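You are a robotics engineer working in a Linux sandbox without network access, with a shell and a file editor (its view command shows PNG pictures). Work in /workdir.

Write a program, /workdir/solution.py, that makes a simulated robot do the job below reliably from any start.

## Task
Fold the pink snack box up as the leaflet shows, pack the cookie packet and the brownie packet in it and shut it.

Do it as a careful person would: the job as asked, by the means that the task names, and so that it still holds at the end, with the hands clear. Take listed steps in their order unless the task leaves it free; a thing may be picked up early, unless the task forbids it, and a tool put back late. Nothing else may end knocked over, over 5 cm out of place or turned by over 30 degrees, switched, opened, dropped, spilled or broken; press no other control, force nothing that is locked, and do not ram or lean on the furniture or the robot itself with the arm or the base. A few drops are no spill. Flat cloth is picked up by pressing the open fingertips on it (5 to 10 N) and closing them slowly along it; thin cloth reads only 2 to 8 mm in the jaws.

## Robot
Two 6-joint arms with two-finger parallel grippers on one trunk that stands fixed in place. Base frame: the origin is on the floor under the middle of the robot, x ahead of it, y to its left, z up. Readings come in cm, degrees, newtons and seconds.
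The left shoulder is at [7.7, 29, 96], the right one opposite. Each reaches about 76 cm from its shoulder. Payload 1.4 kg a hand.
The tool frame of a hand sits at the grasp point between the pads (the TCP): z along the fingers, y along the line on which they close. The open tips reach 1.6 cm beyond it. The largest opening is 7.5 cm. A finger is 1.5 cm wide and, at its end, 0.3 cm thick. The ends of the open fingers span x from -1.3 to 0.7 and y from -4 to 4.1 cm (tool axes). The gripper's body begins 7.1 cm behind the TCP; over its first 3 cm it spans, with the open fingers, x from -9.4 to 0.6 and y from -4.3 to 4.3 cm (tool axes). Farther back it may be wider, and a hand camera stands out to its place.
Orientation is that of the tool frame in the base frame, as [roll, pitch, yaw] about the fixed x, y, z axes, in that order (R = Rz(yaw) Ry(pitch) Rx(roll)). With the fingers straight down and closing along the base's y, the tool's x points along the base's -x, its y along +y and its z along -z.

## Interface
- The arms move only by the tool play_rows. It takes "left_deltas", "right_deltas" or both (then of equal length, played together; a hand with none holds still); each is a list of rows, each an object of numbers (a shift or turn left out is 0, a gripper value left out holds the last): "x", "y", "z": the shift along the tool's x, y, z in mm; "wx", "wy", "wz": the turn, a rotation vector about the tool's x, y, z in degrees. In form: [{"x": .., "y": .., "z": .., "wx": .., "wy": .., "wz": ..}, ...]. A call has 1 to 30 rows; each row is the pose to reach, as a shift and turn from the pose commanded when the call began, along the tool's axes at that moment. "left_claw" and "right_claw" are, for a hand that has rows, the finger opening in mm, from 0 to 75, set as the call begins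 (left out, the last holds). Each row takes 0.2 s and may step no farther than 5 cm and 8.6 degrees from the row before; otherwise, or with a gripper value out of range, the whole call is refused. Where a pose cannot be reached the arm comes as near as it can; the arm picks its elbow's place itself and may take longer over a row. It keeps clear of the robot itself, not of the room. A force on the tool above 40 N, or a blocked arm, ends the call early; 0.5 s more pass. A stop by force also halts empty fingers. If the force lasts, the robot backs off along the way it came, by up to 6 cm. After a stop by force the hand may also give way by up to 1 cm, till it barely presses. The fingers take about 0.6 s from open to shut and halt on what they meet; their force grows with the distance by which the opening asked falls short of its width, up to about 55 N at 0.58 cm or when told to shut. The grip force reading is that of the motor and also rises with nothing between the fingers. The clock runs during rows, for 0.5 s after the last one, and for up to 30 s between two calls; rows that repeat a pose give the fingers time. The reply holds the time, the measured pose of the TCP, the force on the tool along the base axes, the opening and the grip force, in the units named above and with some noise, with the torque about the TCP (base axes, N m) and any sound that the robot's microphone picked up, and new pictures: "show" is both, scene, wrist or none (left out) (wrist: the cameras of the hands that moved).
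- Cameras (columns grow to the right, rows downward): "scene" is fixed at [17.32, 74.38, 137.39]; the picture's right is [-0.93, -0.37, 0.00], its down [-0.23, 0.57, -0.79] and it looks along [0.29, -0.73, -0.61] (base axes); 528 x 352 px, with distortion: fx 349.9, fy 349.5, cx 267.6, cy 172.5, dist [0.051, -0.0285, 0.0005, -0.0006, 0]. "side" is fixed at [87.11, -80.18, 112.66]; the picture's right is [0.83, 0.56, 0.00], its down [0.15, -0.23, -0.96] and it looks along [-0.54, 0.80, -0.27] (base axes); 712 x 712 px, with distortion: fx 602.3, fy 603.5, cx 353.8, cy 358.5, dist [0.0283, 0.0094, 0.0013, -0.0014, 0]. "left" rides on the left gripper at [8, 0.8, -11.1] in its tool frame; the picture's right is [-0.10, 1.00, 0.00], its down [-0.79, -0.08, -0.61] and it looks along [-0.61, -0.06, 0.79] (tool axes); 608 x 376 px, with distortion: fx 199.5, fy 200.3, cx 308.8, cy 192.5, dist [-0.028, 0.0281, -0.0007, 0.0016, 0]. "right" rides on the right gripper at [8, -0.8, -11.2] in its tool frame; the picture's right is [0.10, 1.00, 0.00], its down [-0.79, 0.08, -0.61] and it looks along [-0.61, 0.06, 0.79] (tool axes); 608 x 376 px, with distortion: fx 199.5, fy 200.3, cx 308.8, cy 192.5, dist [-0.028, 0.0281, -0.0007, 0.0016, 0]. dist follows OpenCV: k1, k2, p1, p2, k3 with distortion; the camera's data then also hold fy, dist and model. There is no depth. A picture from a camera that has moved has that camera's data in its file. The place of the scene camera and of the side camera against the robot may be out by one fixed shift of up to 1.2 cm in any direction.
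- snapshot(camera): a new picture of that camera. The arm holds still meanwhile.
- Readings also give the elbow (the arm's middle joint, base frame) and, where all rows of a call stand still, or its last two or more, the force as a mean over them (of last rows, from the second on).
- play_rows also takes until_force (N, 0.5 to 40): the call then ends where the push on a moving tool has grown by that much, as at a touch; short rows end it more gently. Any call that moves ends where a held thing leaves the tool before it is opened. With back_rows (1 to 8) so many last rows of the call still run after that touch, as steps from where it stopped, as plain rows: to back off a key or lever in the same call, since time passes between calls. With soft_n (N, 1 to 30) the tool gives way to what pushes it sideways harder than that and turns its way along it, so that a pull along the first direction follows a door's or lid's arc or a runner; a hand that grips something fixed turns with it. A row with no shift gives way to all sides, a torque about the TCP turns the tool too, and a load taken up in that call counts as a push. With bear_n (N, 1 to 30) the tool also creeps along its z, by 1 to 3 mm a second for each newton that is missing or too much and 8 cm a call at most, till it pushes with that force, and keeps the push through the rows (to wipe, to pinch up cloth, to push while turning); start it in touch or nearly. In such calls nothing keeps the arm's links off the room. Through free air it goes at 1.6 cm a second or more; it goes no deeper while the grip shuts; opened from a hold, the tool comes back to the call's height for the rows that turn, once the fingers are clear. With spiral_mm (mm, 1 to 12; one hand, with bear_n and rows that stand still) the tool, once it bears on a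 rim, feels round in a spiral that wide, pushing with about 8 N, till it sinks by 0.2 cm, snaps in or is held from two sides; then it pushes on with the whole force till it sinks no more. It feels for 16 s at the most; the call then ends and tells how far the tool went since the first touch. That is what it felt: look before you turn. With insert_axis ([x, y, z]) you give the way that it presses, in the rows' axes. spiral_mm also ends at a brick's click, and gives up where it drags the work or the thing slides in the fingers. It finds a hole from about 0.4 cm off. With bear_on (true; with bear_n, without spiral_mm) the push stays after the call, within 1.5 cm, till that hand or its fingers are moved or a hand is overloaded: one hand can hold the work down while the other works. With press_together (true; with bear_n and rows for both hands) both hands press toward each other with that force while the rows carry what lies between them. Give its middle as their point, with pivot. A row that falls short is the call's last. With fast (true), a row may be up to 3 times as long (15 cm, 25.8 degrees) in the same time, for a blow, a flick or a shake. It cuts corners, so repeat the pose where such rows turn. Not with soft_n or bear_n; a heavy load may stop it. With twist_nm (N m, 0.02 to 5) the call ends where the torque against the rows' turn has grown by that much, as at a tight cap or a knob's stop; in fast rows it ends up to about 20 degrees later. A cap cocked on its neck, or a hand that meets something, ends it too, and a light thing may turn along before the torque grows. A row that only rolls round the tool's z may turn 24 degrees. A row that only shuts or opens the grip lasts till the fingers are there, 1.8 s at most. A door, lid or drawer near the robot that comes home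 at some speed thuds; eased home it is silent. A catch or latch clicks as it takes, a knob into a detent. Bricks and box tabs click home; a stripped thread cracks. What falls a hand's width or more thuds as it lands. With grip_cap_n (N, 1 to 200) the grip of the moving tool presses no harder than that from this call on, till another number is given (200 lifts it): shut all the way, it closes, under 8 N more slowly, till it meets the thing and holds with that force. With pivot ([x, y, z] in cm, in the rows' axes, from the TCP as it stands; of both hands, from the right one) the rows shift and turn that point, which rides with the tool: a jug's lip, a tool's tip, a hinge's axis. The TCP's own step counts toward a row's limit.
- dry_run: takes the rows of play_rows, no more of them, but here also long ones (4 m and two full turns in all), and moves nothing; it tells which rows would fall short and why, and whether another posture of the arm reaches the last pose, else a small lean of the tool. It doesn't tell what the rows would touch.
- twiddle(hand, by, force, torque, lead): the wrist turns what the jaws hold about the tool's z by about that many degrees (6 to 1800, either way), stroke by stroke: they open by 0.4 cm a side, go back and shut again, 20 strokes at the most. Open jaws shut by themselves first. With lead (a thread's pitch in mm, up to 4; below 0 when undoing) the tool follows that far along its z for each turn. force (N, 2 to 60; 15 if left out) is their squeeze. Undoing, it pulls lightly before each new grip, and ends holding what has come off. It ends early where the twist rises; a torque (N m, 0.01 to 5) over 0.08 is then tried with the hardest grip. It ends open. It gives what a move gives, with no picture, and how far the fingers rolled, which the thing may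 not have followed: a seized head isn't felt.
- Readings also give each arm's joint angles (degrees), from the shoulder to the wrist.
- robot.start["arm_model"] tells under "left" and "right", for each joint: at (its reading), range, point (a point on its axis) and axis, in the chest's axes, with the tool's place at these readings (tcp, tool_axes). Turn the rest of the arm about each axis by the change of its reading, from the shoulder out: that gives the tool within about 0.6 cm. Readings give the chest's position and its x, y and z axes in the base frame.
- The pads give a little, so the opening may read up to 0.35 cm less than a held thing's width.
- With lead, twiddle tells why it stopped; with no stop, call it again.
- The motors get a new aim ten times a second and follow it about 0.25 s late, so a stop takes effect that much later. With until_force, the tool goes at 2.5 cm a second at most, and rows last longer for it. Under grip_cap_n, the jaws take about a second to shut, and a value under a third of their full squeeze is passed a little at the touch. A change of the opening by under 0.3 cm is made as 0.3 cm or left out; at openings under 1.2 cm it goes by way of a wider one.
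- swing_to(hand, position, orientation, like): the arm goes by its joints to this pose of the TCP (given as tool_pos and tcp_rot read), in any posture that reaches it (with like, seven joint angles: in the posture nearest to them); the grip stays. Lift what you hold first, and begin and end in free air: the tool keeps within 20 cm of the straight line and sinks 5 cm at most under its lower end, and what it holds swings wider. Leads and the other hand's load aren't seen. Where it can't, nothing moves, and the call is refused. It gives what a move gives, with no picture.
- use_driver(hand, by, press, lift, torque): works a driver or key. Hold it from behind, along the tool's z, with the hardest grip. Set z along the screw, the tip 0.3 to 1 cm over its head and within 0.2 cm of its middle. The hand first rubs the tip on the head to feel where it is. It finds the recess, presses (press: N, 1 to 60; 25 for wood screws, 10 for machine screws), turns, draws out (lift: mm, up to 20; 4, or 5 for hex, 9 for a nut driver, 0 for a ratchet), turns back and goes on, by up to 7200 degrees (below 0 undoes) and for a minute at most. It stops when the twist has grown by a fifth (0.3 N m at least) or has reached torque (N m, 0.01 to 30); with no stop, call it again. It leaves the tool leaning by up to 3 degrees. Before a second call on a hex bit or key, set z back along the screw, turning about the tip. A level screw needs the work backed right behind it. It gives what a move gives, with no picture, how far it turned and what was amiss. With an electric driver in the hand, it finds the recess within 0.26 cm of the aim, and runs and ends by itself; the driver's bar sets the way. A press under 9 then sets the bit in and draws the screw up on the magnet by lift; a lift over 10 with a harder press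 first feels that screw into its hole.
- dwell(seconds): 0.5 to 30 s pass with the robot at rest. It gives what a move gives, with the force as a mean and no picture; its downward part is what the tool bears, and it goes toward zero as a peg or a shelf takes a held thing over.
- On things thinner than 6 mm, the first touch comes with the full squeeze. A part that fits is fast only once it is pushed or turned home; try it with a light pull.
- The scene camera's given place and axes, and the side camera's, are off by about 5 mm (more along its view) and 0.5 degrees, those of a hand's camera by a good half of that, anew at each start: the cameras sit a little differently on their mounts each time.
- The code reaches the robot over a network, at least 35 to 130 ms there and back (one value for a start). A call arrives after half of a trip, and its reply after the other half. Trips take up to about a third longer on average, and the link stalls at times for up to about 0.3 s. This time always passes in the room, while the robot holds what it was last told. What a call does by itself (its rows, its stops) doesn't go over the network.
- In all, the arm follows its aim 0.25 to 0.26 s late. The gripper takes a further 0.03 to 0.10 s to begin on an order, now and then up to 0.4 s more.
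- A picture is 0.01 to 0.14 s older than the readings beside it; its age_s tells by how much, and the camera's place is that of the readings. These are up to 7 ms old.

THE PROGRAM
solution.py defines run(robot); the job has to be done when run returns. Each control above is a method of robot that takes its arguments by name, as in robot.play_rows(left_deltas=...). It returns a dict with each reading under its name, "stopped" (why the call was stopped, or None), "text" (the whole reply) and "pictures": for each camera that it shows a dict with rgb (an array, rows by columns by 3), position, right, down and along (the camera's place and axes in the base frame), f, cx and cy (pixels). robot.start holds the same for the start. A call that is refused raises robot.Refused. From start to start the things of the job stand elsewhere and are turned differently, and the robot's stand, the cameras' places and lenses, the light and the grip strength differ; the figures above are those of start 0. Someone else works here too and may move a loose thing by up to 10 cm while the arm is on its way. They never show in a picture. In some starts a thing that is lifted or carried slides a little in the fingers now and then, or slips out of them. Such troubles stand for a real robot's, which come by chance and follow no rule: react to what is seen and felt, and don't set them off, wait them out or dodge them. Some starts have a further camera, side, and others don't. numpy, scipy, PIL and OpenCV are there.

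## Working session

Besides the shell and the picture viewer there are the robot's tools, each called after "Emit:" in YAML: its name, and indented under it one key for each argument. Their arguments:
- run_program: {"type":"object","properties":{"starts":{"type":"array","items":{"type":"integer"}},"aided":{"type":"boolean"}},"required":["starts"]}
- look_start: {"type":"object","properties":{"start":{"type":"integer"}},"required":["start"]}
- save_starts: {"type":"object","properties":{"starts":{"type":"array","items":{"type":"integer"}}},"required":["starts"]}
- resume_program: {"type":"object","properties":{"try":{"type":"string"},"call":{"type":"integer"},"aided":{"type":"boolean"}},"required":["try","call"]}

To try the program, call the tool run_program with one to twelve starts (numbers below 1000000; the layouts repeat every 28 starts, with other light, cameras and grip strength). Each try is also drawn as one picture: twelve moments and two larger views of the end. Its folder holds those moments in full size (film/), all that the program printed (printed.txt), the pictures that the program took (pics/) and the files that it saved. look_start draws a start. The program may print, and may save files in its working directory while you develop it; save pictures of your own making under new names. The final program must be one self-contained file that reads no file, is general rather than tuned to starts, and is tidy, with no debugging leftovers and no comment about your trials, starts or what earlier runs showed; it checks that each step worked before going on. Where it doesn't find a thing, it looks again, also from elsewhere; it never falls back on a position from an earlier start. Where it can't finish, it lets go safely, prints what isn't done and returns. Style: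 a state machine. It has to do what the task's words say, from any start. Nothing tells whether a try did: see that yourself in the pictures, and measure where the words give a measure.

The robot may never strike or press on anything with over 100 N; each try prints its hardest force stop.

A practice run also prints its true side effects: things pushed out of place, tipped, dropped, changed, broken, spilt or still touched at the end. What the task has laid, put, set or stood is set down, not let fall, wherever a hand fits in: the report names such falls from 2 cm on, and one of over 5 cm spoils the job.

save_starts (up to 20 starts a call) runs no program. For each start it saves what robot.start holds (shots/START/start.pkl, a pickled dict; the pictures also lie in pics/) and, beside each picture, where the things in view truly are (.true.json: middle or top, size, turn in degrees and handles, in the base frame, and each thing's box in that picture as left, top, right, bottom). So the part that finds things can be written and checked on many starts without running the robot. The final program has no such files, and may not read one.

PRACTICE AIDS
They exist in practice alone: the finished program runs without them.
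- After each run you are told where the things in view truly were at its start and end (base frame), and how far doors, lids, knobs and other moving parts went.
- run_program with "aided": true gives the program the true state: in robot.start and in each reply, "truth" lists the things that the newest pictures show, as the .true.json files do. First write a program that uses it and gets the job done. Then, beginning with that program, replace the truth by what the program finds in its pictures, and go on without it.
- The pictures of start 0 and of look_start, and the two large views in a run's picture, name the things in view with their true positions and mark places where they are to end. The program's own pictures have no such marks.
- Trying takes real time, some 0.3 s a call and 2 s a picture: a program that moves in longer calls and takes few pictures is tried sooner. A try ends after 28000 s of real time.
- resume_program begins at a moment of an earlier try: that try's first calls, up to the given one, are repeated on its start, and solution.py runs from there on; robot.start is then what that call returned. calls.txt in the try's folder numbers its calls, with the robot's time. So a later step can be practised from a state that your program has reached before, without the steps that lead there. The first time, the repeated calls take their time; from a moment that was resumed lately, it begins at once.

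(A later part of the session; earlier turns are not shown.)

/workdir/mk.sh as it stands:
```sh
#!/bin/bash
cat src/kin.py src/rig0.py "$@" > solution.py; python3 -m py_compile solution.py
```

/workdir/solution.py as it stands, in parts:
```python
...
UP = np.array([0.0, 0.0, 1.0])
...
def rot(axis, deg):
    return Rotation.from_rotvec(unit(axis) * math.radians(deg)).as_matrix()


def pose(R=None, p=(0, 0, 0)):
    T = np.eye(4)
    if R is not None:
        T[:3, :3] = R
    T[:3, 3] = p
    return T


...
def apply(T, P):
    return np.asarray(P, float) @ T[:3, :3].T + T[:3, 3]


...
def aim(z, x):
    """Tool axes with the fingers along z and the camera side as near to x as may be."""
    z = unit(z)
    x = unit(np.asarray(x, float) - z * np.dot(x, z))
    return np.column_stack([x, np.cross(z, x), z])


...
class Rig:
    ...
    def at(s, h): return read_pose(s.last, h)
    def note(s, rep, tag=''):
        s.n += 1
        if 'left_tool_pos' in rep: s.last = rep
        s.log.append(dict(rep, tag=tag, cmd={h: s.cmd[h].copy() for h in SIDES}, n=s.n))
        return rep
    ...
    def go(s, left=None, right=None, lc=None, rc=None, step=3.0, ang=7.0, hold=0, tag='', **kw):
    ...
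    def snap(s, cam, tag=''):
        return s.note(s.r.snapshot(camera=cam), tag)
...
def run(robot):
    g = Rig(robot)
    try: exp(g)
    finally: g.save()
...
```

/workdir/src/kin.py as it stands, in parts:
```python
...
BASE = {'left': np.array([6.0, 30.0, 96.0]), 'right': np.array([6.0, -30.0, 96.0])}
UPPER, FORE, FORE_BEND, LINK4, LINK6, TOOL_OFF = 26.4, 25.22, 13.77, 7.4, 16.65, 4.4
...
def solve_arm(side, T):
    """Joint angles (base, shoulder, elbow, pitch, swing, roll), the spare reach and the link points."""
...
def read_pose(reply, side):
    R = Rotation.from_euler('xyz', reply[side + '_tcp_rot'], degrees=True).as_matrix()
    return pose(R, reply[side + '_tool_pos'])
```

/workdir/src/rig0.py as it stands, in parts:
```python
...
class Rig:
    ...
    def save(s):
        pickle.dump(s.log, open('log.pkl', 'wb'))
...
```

```bash
cd /workdir/runs/003_start0; ls . pics film; cat calls.txt | cut -c1-200; head -c 300 printed.txt; grep -n "Tally\|time: " -A22 printed.txt | cut -c1-250 | head -40; cd /workdir; cat > mont.py <<'E'
import sys, numpy as np
from PIL import Image, ImageDraw
def mont(files,cols,out='v/a.png',w=None):
    ims=[Image.open(f).convert('RGB') if isinstance(f,str) else Image.fromarray(f) for f in files]
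    w=w or ims[0].width
    ims=[i.resize((w,int(i.height*w/i.width)),Image.LANCZOS) for i in ims]
    h=max(i.height for i in ims); rows=-(-len(ims)//cols)
    M=Image.new('RGB',(w*cols,h*rows))
    for k,i in enumerate(ims):
        if isinstance(files[k],str): ImageDraw.Draw(i).text((3,3),files[k].split('/')[-1],fill=(255,255,0))
        M.paste(i,(k%cols*w,k//cols*h))
    M.save(out)
if __name__=='__main__':
    mont(sys.argv[3:],int(sys.argv[1]),w=int(sys.argv[2]))
E
```

```text
.:
calls.txt
film
film.png
log.pkl
pics
printed.txt
solution.py

film:
00_0s.png
01_6s.png
02_13s.png
03_17s.png
04_18s.png
05_21s.png
06_23s.png
07_26s.png
08_28s.png
09_33s.png
10_35s.png
11_35s.png

pics:
000_left.json
000_left.png
000_right.json
000_right.png
000_scene.json
000_scene.png
000_side.json
000_side.png
001_left.json
001_left.png
002_left.json
002_left.png
003_left.json
003_left.png
005_left.json
005_left.png
006_left.json
006_left.png
007_left.json
007_left.png
009_left.json
009_left.png
009_right.json
009_right.png
009_scene.json
009_scene.png
010_left.json
010_left.png
010_right.json
010_right.png
010_scene.json
010_scene.png
011_left.json
011_left.png
011_right.json
011_right.png
011_scene.json
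011_scene.png
012_left.json
012_left.png
012_right.json
012_right.png
012_scene.json
012_scene.png
013_left.json
013_left.png
013_right.json
013_right.png
013_scene.json
013_scene.png
014_left.json
014_left.png
014_right.json
014_right.png
014_scene.json
014_scene.png
015_left.json
015_left.png
015_right.json
015_right.png
015_scene.json
015_scene.png
016_left.json
016_left.png
016_right.json
016_right.png
016_scene.json
016_scene.png
017_side.json
017_side.png
1 3.0 s play_rows
2 4.6 s play_rows
3 6.4 s play_rows
4 8.2 s play_rows
5 10.0 s play_rows
6 12.6 s play_rows
7 16.6 s play_rows
8 18.5 s play_rows
9 21.1 s play_rows
10 22.9 s play_rows
11 25.6 s play_rows
12 27.6 s play_rows
13 32.9 s play_rows
14 34.9 s play_rows
15 35.0 s snapshot
/workdir/runs/003_start0 ['.link', 'solution.py', 'printed.txt', 'pics']
[{'name': 'pink snack box', 'centre': [38.4, 19.1, 76.1], 'size': [17.6, 12.3, 0.3], 'yaw': -75.0, 'tilt': 0, 'foot_top_z': [76.0, 76.3]}, {'name': 'cookie packet', 'centre': [48.2, -19.8, 77.6], 'size': [5.2, 10.0, 2.1], 'yaw'8:time: 10.0
9-left_tool_pos: [63.92, 3.65, 90.03]
10-left_tcp_rot: [-179.2, 51.1, 174.5]
11-left_contact_force: [-6.9, 3.3, -0.6]
12-left_wrist_torque: [-0.03, -0.06, -0.06]
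13-left_gripper_width: 7.5
14-left_grip_force: 0.1
15-left_joint angles: [27.7, 53.9, 0.0, 56.2, 20.7, 106.4, 14.4]
16-left_elbow: [26.7, 19.1, 111.5]
17-right_tool_pos: [27.7, -44.45, 96.92]
18-right_tcp_rot: [-180.0, -0.5, 179.3]
19-right_contact_force: [-0.7, -0.1, -0.3]
20-right_wrist_torque: [-0.02, 0.0, 0.0]
21-right_gripper_width: 7.5
22-right_grip_force: 0.0
23-right_joint angles: [-28.9, 6.3, 0.0, 100.5, 73.7, 90.2, -28.3]
24-right_elbow: [10.31, -32.38, 122.19]
25-left joints allow a turn about the tool's z of: [130.0, -100.0]
26-chest position: [-0.01, 0.01, 96.0]
27-chest axes: [[1.0, 0.0, 0.0], [0.0, 1.0, 0.0], [0.0, 0.0, 1.0]]
28-dict_keys(['stopped', 'text', 'time', 'left_tool_pos', 'left_tcp_rot', 'left_contact_force', 'left_wrist_torque', 'left_gripper_width', 'left_grip_force', 'left_joint angles', 'left_elbow', 'right_tool_pos', 'right_tcp_rot', 'right_contact_force',
29-6  left t 12.6 pos [38.6  10.29 89.17] err [ 0.6   0.29 -0.83] rerr [ 1.  -0.2 -0.3] F [4.3, -2.0, 0.0] w 7.5 
30-7  left t 16.6 pos [36.25  8.45 90.85] err [ 0.25  0.45 -1.15] rerr [ 1.2   0.5  -0.31] F [1.9, -0.2, -0.6] w 7.5 
```

```bash
cd /workdir; P=runs/003_start0/pics; python3 mont.py 2 1000 $P/001_left.png $P/002_left.png $P/003_left.png $P/005_left.png
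```

```text
(no output)
```

View /workdir/v/a.png

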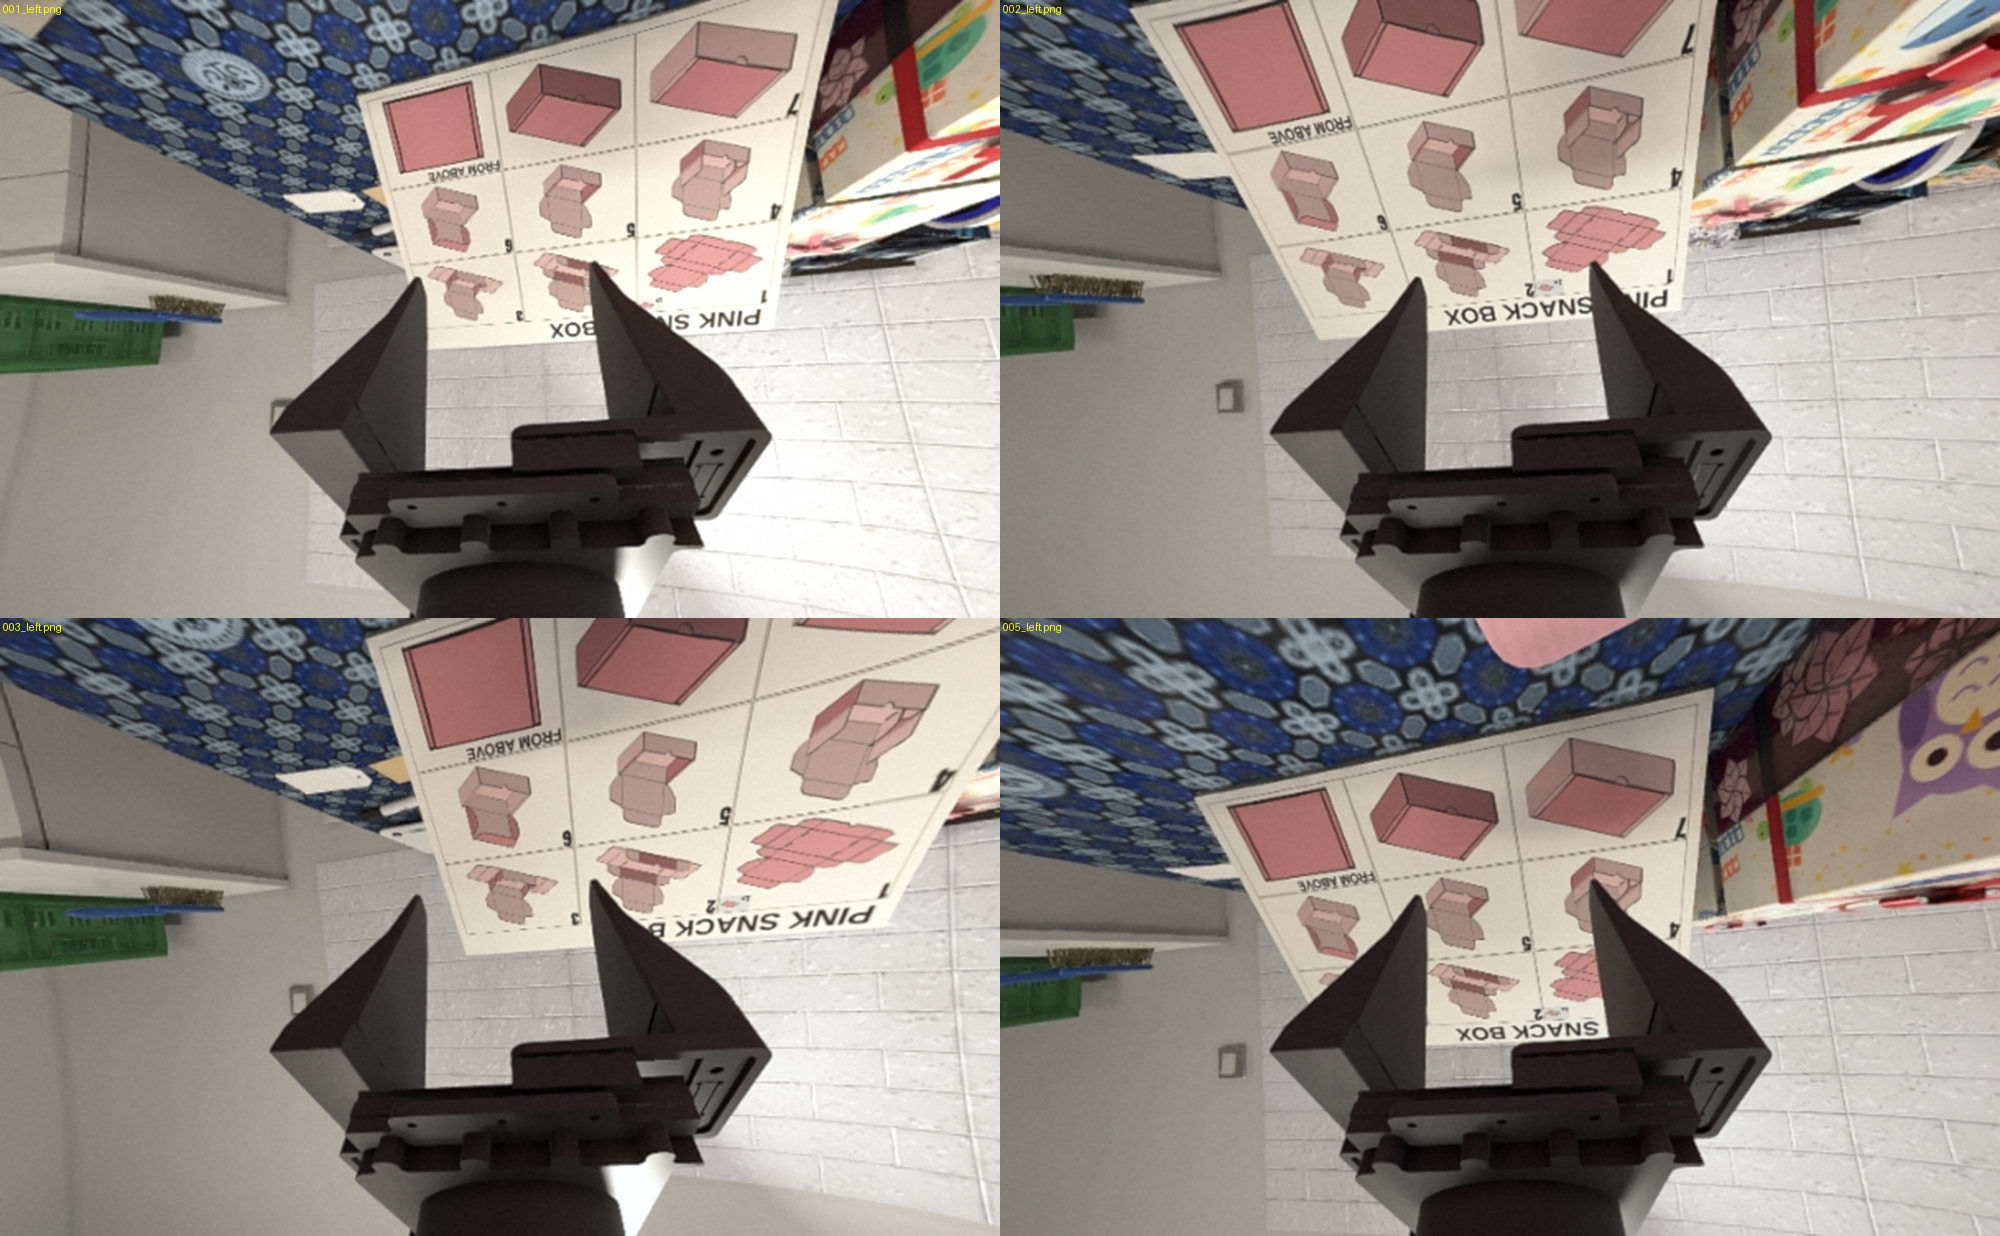

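```bash
cd /workdir; P=runs/003_start0/pics; python3 -c "
from PIL import Image
a=Image.open('$P/002_left.png').crop((90,0,440,210)).rotate(180).resize((1400,840),Image.LANCZOS)
b=Image.open('$P/003_left.png').crop((240,0,590,200)).rotate(180).resize((1400,800),Image.LANCZOS)
M=Image.new('RGB',(1400,1640)); M.paste(a,(0,0)); M.paste(b,(0,840)); M.save('v/a.png')"; python3 mont.py 3 608 $P/009_right.png $P/010_right.png $P/011_right.png $P/012_right.png $P/013_right.png $P/014_right.png $P/015_right.png $P/016_right.png $P/009_left.png; cp v/a.png v/b.png;  python3 -c "
from PIL import Image
a=Image.open('$P/002_left.png').crop((90,0,440,210)).rotate(180).resize((1225,735),Image.LANCZOS)
b=Image.open('$P/003_left.png').crop((240,0,590,200)).rotate(180).resize((1225,700),Image.LANCZOS)
M=Image.new('RGB',(1225,1435)); M.paste(a,(0,0)); M.paste(b,(0,735)); M.save('v/a.png')"
```

```text
(no output)
```

View /workdir/v/a.png

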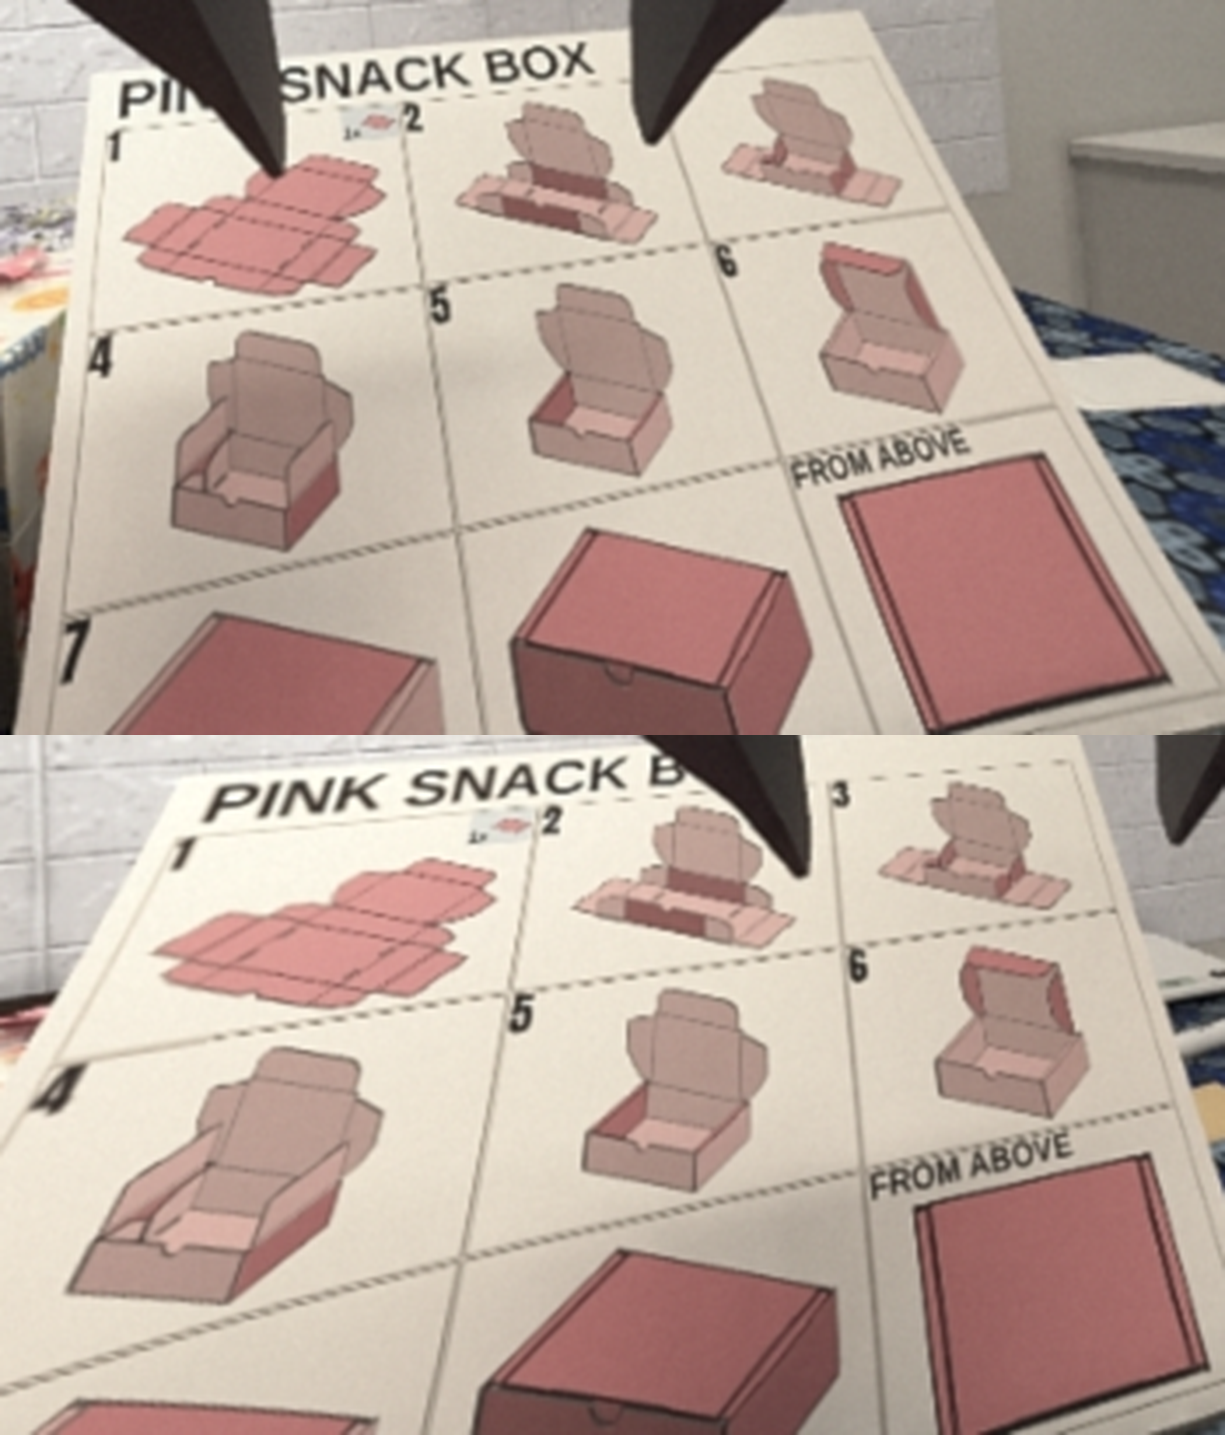

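View /workdir/v/b.png

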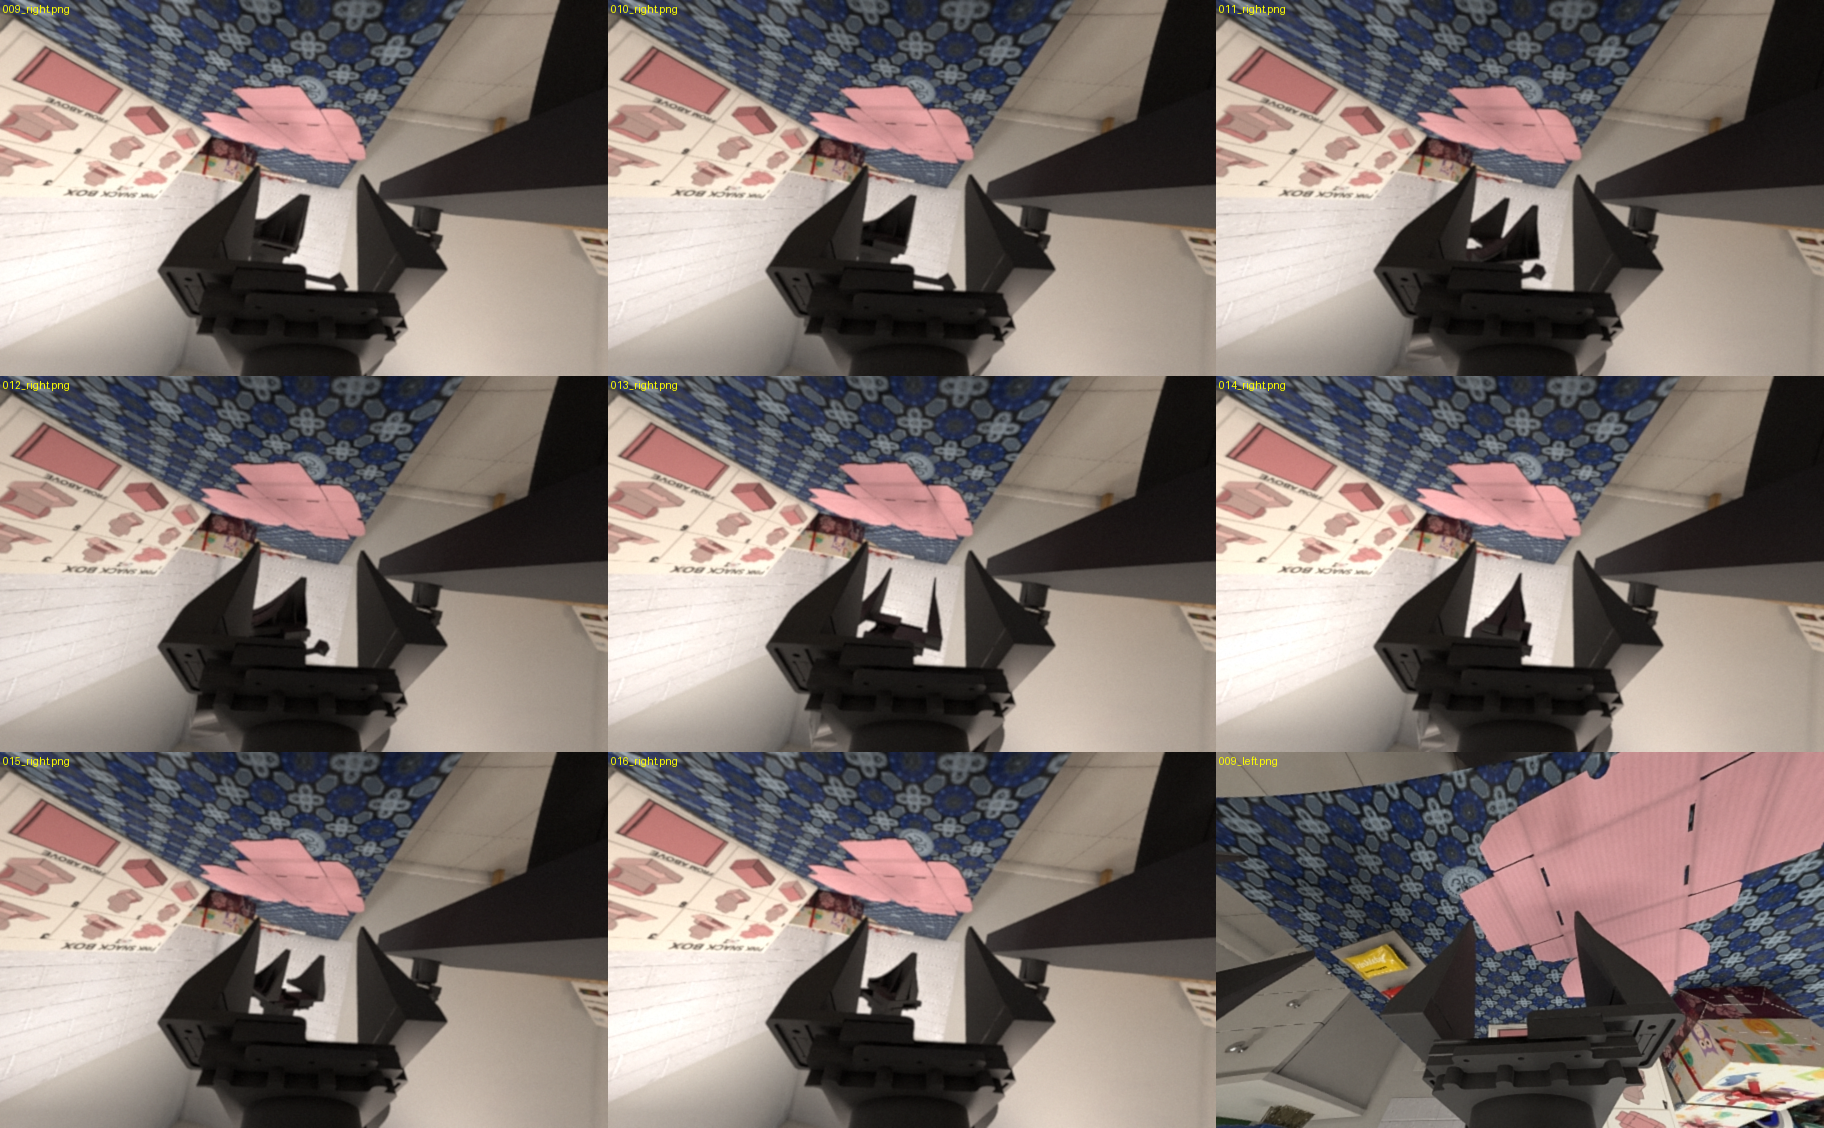

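```bash
cd /workdir; cat > src/dev0.py <<'E'
SHORT = {'front wall':'F','back wall':'B','right front ear':'RFe','left front ear':'LFe','right back ear':'RBe','left back ear':'LBe','right outer wall':'Ro','left outer wall':'Lo','right wall top':'Rt','left wall top':'Lt','right inner wall':'Ri','left inner wall':'Li','lid':'lid','right lid wing':'Rw','left lid wing':'Lw','tuck flap':'tuck'}
def truth_of(rep):
    out = {}
    for t in rep.get('truth') or []:
        n = t['name']
        if n == 'pink snack box': out['box'] = t
        elif n[15:] in SHORT: out[SHORT[n[15:]]] = t
        else: out[n] = t
    return out
def tline(rep):
    t = truth_of(rep); b = t.get('box')
    return (f"box {b['centre']} {b['yaw']} t{b['tilt']} " if b else '') + ' '.join(f"{k}={t[k]['now']:.0f}" for k in SHORT.values() if k in t and abs(t[k]['now']) > 0.5)
def true_box(rep):
    b = truth_of(rep)['box']
    return pose(rot(UP, b['yaw']), [b['centre'][0], b['centre'][1], 76.0])
def tip(R, p, off=(0, 0, 1.6)):
    return pose(R, np.asarray(p, float) - R @ np.asarray(off, float))
def brief(g, h, tag=''):
    T = g.at(h); C = g.cmd[h]; r = g.last
    snd = [l for l in r['text'].split('\n') if 'sound' in l or 'heard' in l]
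    print(g.n, tag, h[0], np.round(T[:3, 3], 1), 'e', np.round(T[:3, 3]-C[:3, 3], 1), 'F', r[h+'_contact_force'], tline(r), *snd)
E
cat > e2.py <<'E'
def exp(g):
    B = true_box(g.r.start); Rb = B[:3,:3]
    W = lambda *p: apply(B, p)
    D = lambda *v: Rb @ np.array(v, float)
    Rr = aim(D(-0.6,0.25,-0.8), D(1,-0.5,0))
    g.go(right=tip(Rr, W(3,2,5)), rc=0, hold=1); brief(g,'right')
    for z in (1.5,0.8,0.2,-0.4,-1.0):
        g.go(right=tip(Rr, W(3,2,z)), step=1, hold=1); brief(g,'right',z)
    # left: open, closing along box y, camera to the left
    lean = math.radians(20)
    Rl = aim(D(0,math.sin(lean),-math.cos(lean)), D(-1,0,0))
    sgn = 1 if Rl[2,1] < 0 else -1
    off = (-0.3, sgn*3.75, 1.6)
    g.go(left=tip(Rl, W(-4,-13,5), off), lc=75, hold=1, show='wrist'); brief(g,'left')
    for z in (1.5,0.8,0.2,-0.2):
        g.go(left=tip(Rl, W(-4,-13,z), off), step=1, hold=1); brief(g,'left',z)
    g.snap('left')
    for y in (-12,-11.4,-11,-10.6):
        g.go(left=tip(Rl, W(-4,y,-0.1), off), step=0.3, hold=1); brief(g,'left',y)
    g.snap('left')
    def arc(a, r): return tip(Rl, W(-4,-6.15-r*math.cos(math.radians(a)), r*math.sin(math.radians(a))), off)
    for a in (10,20,30,45):
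        g.go(left=arc(a,4.3), step=0.3, hold=1); brief(g,'left',a)
    g.snap('left'); g.snap('side')
    for top in (60,90,110):
        g.go(left=[arc(a,4.0) for a in range(45,top+1,5)], step=1, hold=1); brief(g,'left',top)
        g.go(left=[arc(a,4.0) for a in range(top,24,-5)], step=1, hold=1); brief(g,'left','back')
        g.note(g.r.dwell(seconds=5)); brief(g,'left','dwell')
    g.snap('scene')
E
./mk.sh src/dev0.py e2.py; cat > fake.py <<'E'
import pickle, sys, copy
import solution as S
class Fake:
    def __init__(s,st):
        s.start=pickle.load(open(f'shots/{st}/start.pkl','rb'))
        import json
        s.start['truth']=json.load(open(f'shots/{st}/pics/000_scene.true.json'))['things']
    def play_rows(s,**k): return s.start
    def snapshot(s,**k): return s.start
    def dwell(s,**k): return s.start
S.brief=lambda *a,**k:None
S.Rig.save=lambda s:None
S.run(Fake(int(sys.argv[1])))
E
python3 fake.py 21
```

```text
(no output)
```

Emit:
run_program:
  starts: [21]
  aided: true

```text
start 21: the program ran to its end; ended at 67 s after 33 calls; force stops 0; side effects: snack box is still touched; picture: runs/004_start21/film.png
truly, at the start (base frame, cm): pink snack box middle [37.5, 7.9, 76.1], turned -97.0 degrees; cookie packet middle [48.5, -13.7, 77.6], turned -103.0 degrees; pink snack box inside top [37.9, 7.9, 76.3], turned -97.0 degrees; brownie packet middle [46.4, -22.2, 77.6], turned -103.0 degrees; pink snack box front wall middle [28.8, 9.0, 76.1], turned to 0.0 degrees (shut 90.0, open 0.0); pink snack box right front ear middle [27.6, -2.2, 76.1], turned to -0.0 degrees (shut 90.0, open 0.0); pink snack box left front ear middle [30.2, 20.1, 76.1], turned to -0.0 degrees (shut 90.0, open 0.0); pink snack box right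 outer wall middle [36.1, -3.5, 76.1], turned to 0.0 degrees (shut 90.0, open 0.0); pink snack box right wall top middle [35.8, -6.4, 76.1], turned to 0.0 degrees (shut 90.0, open 0.0); pink snack box left outer wall middle [38.8, 19.4, 76.1], turned to 0.0 degrees (shut 90.0, open 0.0); pink snack box right inner wall middle [35.4, -9.4, 76.1], turned to 0.0 degrees (shut 90.0, open 0.0); pink snack box back wall middle [46.2, 6.9, 76.1], turned to -0.0 degrees (shut 90.0, open 0.0); pink snack box left wall top middle [39.2, 22.3, 76.1], turned to 0.0 degrees (shut 90.0, open 0.0); pink snack box right back ear middle [44.8, -4.2, 76.1], turned to 0.0 degrees (shut 90.0, open 0.0); pink snack box left inner wall middle [39.5, 25.2, 76.1], turned to 0.0 degrees (shut 90.0, open 0.0); pink snack box left back ear middle [47.4, 18.0, 76.1], turned to 0.0 degrees (shut 90.0, open 0.0)
truly, at the end (base frame, cm): pink snack box middle [37.7, 8.2, 76.1], turned -97.0 degrees; cookie packet middle [48.5, -13.7, 77.6], turned -103.0 degrees; pink snack box inside top [38.1, 8.1, 76.3], turned -97.0 degrees; brownie packet middle [46.4, -22.2, 77.6], turned -103.0 degrees; pink snack box front wall middle [28.9, 9.2, 76.2], turned to 0.0 degrees (shut 90.0, open 0.0); pink snack box back wall middle [46.4, 7.1, 76.1], turned to 0.0 degrees (shut 90.0, open 0.0); pink snack box right outer wall middle [36.3, -3.3, 76.1], turned to 0.0 degrees (shut 90.0, open 0.0); pink snack box left front ear middle [30.3, 20.3, 76.2], turned to -0.0 degrees (shut 90.0, open 0.0); pink snack box right back ear middle [45.0, -4.0, 76.2], turned to 0.0 degrees (shut 90.0, open 0.0); pink snack box right wall top middle [36.0, -6.2, 76.2], turned to -0.0 degrees (shut 90.0, open 0.0); pink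 snack box left outer wall middle [39.0, 19.6, 76.1], turned to 0.0 degrees (shut 90.0, open 0.0); pink snack box right front ear middle [27.7, -2.0, 76.2], turned to 0.0 degrees (shut 90.0, open 0.0); pink snack box right inner wall middle [35.6, -9.1, 76.2], turned to -0.0 degrees (shut 90.0, open 0.0); pink snack box left wall top middle [39.3, 22.6, 76.2], turned to -0.0 degrees (shut 90.0, open 0.0); pink snack box lid middle [55.0, 6.1, 76.2], turned to -0.0 degrees (shut 90.0, open 0.0); pink snack box right lid wing middle [54.1, -3.5, 76.1], turned to 0.0 degrees (shut 90.0, open 0.0)
truly, parts that move: pink snack box front wall turns from 90 (shut) to 0 (open) degrees: 0 at the start, 0 to 0 on the way, 0 at the end; pink snack box right front ear turns from 90 (shut) to 0 (open) degrees: -0 at the start, -0 to -0 on the way, 0 at the end; pink snack box left front ear turns from 90 (shut) to 0 (open) degrees: -0 at the start, -0 to -0 on the way, -0 at the end; pink snack box right outer wall turns from 90 (shut) to 0 (open) degrees: 0 at the start, 0 to 0 on the way, 0 at the end; pink snack box right wall top turns from 90 (shut) to 0 (open) degrees: 0 at the start, 0 to 0 on the way, -0 at the end; pink snack box left outer wall turns from 90 (shut) to 0 (open) degrees: 0 at the start, 0 to 0 on the way, 0 at the end; pink snack box right inner wall turns from 90 (shut) to 0 (open) degrees: 0 at the start, 0 to 0 on the way, -0 at the end; pink snack box back wall turns from 90 (shut) to 0 (open) degrees: -0 at the start, -0 to -0 on the way, 0 at the end
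.0 t0 
3 0.8 r [39.1  3.9 79.2] e [0.5 0.1 1.1] F [0.7, 0.5, 2.3] box [37.5, 7.9, 76.1] -97.0 t0 
4 0.2 r [39.1  3.9 78.5] e [0.5 0.1 1. ] F [-0.2, -0.1, 1.3] box [37.5, 7.9, 76.1] -97.0 t0 
5 -0.4 r [39.2  4.  78.1] e [0.5 0.2 1.3] F [0.3, -1.4, 2.8] box [37.5, 7.9, 76.1] -97.0 t0 
6 -1.0 r [39.3  4.1 78.1] e [0.7 0.3 1.8] F [-2.9, -1.9, 5.5] box [37.6, 8.1, 76.1] -97.0 t0 
7  l [27.8 13.5 83.4] e [-0.3  0.1 -0.3] F [2.1, -1.7, -1.1] box [37.6, 8.1, 76.1] -97.0 t0 
8 1.5 l [28.1 13.2 80.7] e [-0.  -0.2  0.4] F [-0.1, 0.3, 1.7] box [37.6, 8.1, 76.1] -97.0 t0 
9 0.8 l [28.1 13.1 79.9] e [ 0.  -0.3  0.3] F [0.1, -0.1, 1.2] box [37.6, 8.1, 76.1] -97.0 t0 
10 0.2 l [28.1 13.1 79.4] e [ 0.1 -0.3  0.4] F [1.0, 0.3, 1.7] box [37.6, 8.1, 76.1] -97.0 t0 
11 -0.2 l [28.2 13.  79. ] e [ 0.1 -0.4  0.4] F [-0.2, -0.4, 2.6] box [37.6, 8.1, 76.1] -97.0 t0 
13 -12 l [28.6 13.5 78.7] e [-0.5  0.3  0. ] F [-1.9, 0.8, 1.8] box [37.6, 8.1, 76.1] -97.0 t0 
14 -11.4 l [29.1 13.5 78.7] e [-0.5  0.3  0. ] F [-1.7, 1.3, 0.3] box [37.6, 8.1, 76.1] -97.0 t0 
15 -11 l [29.6 13.4 78.8] e [-0.5  0.3  0.1] F [-1.8, 0.7, 1.3] box [37.6, 8.1, 76.1] -97.0 t0 
16 -10.6 l [29.8 13.4 78.7] e [-0.7  0.4  0. ] F [-3.3, 1.0, 1.1] box [37.6, 8.1, 76.1] -97.0 t0 
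18 10 l [30.2 13.4 79. ] e [-0.5  0.3 -0.5] F [-0.6, 0.8, -2.2] box [37.6, 8.1, 76.1] -97.0 t0 
19 20 l [30.3 13.4 79.5] e [-0.5  0.4 -0.8] F [-0.6, 0.5, -1.6] box [37.6, 8.1, 76.1] -97.0 t0 
20 30 l [30.6 13.5 80.2] e [-0.5  0.5 -0.8] F [-0.4, -0.7, -1.5] box [37.6, 8.1, 76.1] -97.0 t0 
21 45 l [31.3 13.4 81. ] e [-0.6  0.5 -0.8] F [-0.5, -1.2, -2.1] box [37.6, 8.1, 76.1] -97.0 t0 
24 60 l [32.6 13.1 81.9] e [-0.3  0.3 -0.4] F [-1.8, -0.1, -1.4] box [37.6, 8.1, 76.1] -97.0 t0 
25 back l [31.6 12.9 81. ] e [ 0.3 -0.1  0.5] F [-0.1, 0.8, 0.8] box [37.6, 8.1, 76.1] -97.0 t0 
26 dwell l [31.6 12.9 81. ] e [ 0.3 -0.1  0.5] F [1.7, -1.0, 1.9] box [37.6, 8.1, 76.1] -97.0 t0 
27 90 l [33.7 13.  82.8] e [-1.2  0.5 -0. ] F [-7.1, 3.4, 2.9] box [37.6, 8.1, 76.1] -97.0 t0 
28 back l [31.4 12.8 80.7] e [ 0.1 -0.2  0.2] F [1.1, -0.1, 1.6] box [37.6, 8.1, 76.1] -97.0 t0 
29 dwell l [31.4 12.8 80.6] e [ 0.1 -0.1  0.2] F [0.0, -0.1, 0.3] box [37.6, 8.2, 76.1] -97.0 t0 
30 110 l [33.7 13.  82.7] e [-2.5  0.6  0.2] F [-7.6, 3.7, 3.1] box [37.7, 8.2, 76.1] -97.0 t0 
31 back l [30.6 13.  80.8] e [-0.7 -0.   0.4] F [1.9, 0.0, 0.5] box [37.7, 8.2, 76.1] -97.0 t0 
32 dwell l [30.6 13.  80.8] e [-0.7 -0.   0.3] F [0.2, -0.2, 1.5] box [37.7, 8.2, 76.1] -97.0 t0
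```

```bash
cd /workdir; R=$(ls -d runs/* | tail -1); echo $R; cat $R/printed.txt | head -22; ls $R/pics/*.png
```

```text
runs/004_start21
1  r [38.2  3.  82.4] e [-0.4 -0.8  0.2] F [-2.5, -2.6, 0.9] box [37.5, 7.9, 76.1] -97.0 t0 
2 1.5 r [39.1  3.8 79.8] e [0.4 0.  1.1] F [1.0, -0.1, 2.1] box [37.5, 7.9, 76.1] -97.0 t0 
3 0.8 r [39.1  3.9 79.2] e [0.5 0.1 1.1] F [0.7, 0.5, 2.3] box [37.5, 7.9, 76.1] -97.0 t0 
4 0.2 r [39.1  3.9 78.5] e [0.5 0.1 1. ] F [-0.2, -0.1, 1.3] box [37.5, 7.9, 76.1] -97.0 t0 
5 -0.4 r [39.2  4.  78.1] e [0.5 0.2 1.3] F [0.3, -1.4, 2.8] box [37.5, 7.9, 76.1] -97.0 t0 
6 -1.0 r [39.3  4.1 78.1] e [0.7 0.3 1.8] F [-2.9, -1.9, 5.5] box [37.6, 8.1, 76.1] -97.0 t0 
7  l [27.8 13.5 83.4] e [-0.3  0.1 -0.3] F [2.1, -1.7, -1.1] box [37.6, 8.1, 76.1] -97.0 t0 
8 1.5 l [28.1 13.2 80.7] e [-0.  -0.2  0.4] F [-0.1, 0.3, 1.7] box [37.6, 8.1, 76.1] -97.0 t0 
9 0.8 l [28.1 13.1 79.9] e [ 0.  -0.3  0.3] F [0.1, -0.1, 1.2] box [37.6, 8.1, 76.1] -97.0 t0 
10 0.2 l [28.1 13.1 79.4] e [ 0.1 -0.3  0.4] F [1.0, 0.3, 1.7] box [37.6, 8.1, 76.1] -97.0 t0 
11 -0.2 l [28.2 13.  79. ] e [ 0.1 -0.4  0.4] F [-0.2, -0.4, 2.6] box [37.6, 8.1, 76.1] -97.0 t0 
13 -12 l [28.6 13.5 78.7] e [-0.5  0.3  0. ] F [-1.9, 0.8, 1.8] box [37.6, 8.1, 76.1] -97.0 t0 
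14 -11.4 l [29.1 13.5 78.7] e [-0.5  0.3  0. ] F [-1.7, 1.3, 0.3] box [37.6, 8.1, 76.1] -97.0 t0 
15 -11 l [29.6 13.4 78.8] e [-0.5  0.3  0.1] F [-1.8, 0.7, 1.3] box [37.6, 8.1, 76.1] -97.0 t0 
16 -10.6 l [29.8 13.4 78.7] e [-0.7  0.4  0. ] F [-3.3, 1.0, 1.1] box [37.6, 8.1, 76.1] -97.0 t0 
18 10 l [30.2 13.4 79. ] e [-0.5  0.3 -0.5] F [-0.6, 0.8, -2.2] box [37.6, 8.1, 76.1] -97.0 t0 
19 20 l [30.3 13.4 79.5] e [-0.5  0.4 -0.8] F [-0.6, 0.5, -1.6] box [37.6, 8.1, 76.1] -97.0 t0 
20 30 l [30.6 13.5 80.2] e [-0.5  0.5 -0.8] F [-0.4, -0.7, -1.5] box [37.6, 8.1, 76.1] -97.0 t0 
21 45 l [31.3 13.4 81. ] e [-0.6  0.5 -0.8] F [-0.5, -1.2, -2.1] box [37.6, 8.1, 76.1] -97.0 t0 
24 60 l [32.6 13.1 81.9] e [-0.3  0.3 -0.4] F [-1.8, -0.1, -1.4] box [37.6, 8.1, 76.1] -97.0 t0 
25 back l [31.6 12.9 81. ] e [ 0.3 -0.1  0.5] F [-0.1, 0.8, 0.8] box [37.6, 8.1, 76.1] -97.0 t0 
26 dwell l [31.6 12.9 81. ] e [ 0.3 -0.1  0.5] F [1.7, -1.0, 1.9] box [37.6, 8.1, 76.1] -97.0 t0 
runs/004_start21/pics/000_left.png
runs/004_start21/pics/000_right.png
runs/004_start21/pics/000_scene.png
runs/004_start21/pics/000_side.png
runs/004_start21/pics/008_left.png
runs/004_start21/pics/014_left.png
runs/004_start21/pics/021_left.png
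runs/004_start21/pics/027_left.png
runs/004_start21/pics/028_side.png
runs/004_start21/pics/043_scene.png
```

```bash
cd /workdir; P=runs/004_start21/pics; python3 mont.py 2 800 $P/014_left.png $P/021_left.png $P/027_left.png $P/043_scene.png
```

```text
(no output)
```

View /workdir/v/a.png

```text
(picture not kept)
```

```bash
cd /workdir; cat > an1.py <<'E'
import sys,pickle; sys.path.insert(0,'src')
from kin import *
np.set_printoptions(precision=2,suppress=True,linewidth=170)
def fk(side,q):
    a,q2,q3,q4,q5,q6=np.radians(q)
    r=np.array([math.cos(a),math.sin(a),0]); n=np.array([-r[1],r[0],0])
    S=BASE[side]+2*r; E=S+UPPER*(math.sin(q2)*r+math.cos(q2)*UP)
    b=q2+q3-math.radians(FORE_BEND); P=E+FORE*(math.sin(b)*r+math.cos(b)*UP)
    dip=q2+q3+q4-math.pi/2; d=math.cos(dip)*r-math.sin(dip)*UP; W=P+LINK4*d
    s=q5-math.pi/2; z=math.cos(s)*d+math.sin(s)*n; x0=np.cross(n,d); x=math.cos(q6)*x0+math.sin(q6)*np.cross(z,x0)
    T=pose(np.column_stack([x,np.cross(z,x),z]),W+TOOL_OFF*x+LINK6*z)
    ax=[UP,n,n,n,np.cross(d,n),z]; pt=[BASE[side],S,E,P,W,W]
    J=np.array([np.r_[np.cross(a_,T[:3,3]-p_)/100,a_] for a_,p_ in zip(ax,pt)]).T
    return T,J
if __name__=='__main__':
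  for h in ('left','right'):
    X=[];Y=[]
    for f in sys.argv[1:]:
        for r in pickle.load(open(f+'/log.pkl','rb')):
            if h+'_tool_pos' not in r: continue
            q=solve_arm(h,read_pose(r,h))[0]; qc=solve_arm(h,r['cmd'][h])[0]
            T,J=fk(h,q); assert np.abs(T-read_pose(r,h)).max()<0.01
            X.append(np.radians(q-qc)); Y.append(J.T@np.r_[r[h+'_contact_force'],r[h+'_wrist_torque']])
    X=np.array(X);Y=np.array(Y)
    for j in range(6):
        A=np.c_[X[:,j],np.ones(len(X))]; c=np.linalg.lstsq(A,Y[:,j],rcond=None)[0]
        print(h,j,'kp',c,'res',(A@c-Y[:,j]).std().round(2),'err deg pct',np.degrees(np.percentile(X[:,j],[0,10,50,90,100])))
E
python3 an1.py runs/003_start0 runs/004_start21
```

```text
left 0 kp [17.98  0.02] res 0.18 err deg pct [-2.01 -0.57 -0.03  0.34  0.42]
left 1 kp [ 5.11 -0.  ] res 0.38 err deg pct [-3.23 -1.52 -0.46  1.35  1.84]
left 2 kp [38.8  -0.19] res 0.5 err deg pct [-1.11 -0.59 -0.02  1.26  3.34]
left 3 kp [2.32 0.04] res 0.58 err deg pct [-1.11 -0.86  0.04  1.28  2.4 ]
left 4 kp [-1.72  0.01] res 0.14 err deg pct [-0.9  -0.78 -0.    0.64  1.21]
left 5 kp [ 2.78 -0.  ] res 0.07 err deg pct [-1.11 -0.61 -0.29  0.61  0.7 ]
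right 0 kp [90.14 -0.02] res 0.25 err deg pct [-0.34 -0.22 -0.15  0.    0.  ]
right 1 kp [77.   0.3] res 0.44 err deg pct [-2.17 -2.16 -2.06  0.    0.01]
right 2 kp [50.53  0.01] res 0.26 err deg pct [-0.91 -0.79 -0.67 -0.    1.32]
right 3 kp [-0.47 -0.01] res 0.18 err deg pct [0.   0.   0.92 1.32 1.65]
right 4 kp [0.5  0.04] res 0.09 err deg pct [-1.17 -1.1  -0.43 -0.    0.01]
right 5 kp [ 9.3  -0.03] res 0.06 err deg pct [-0.02  0.    0.53  0.86  1.61]
```

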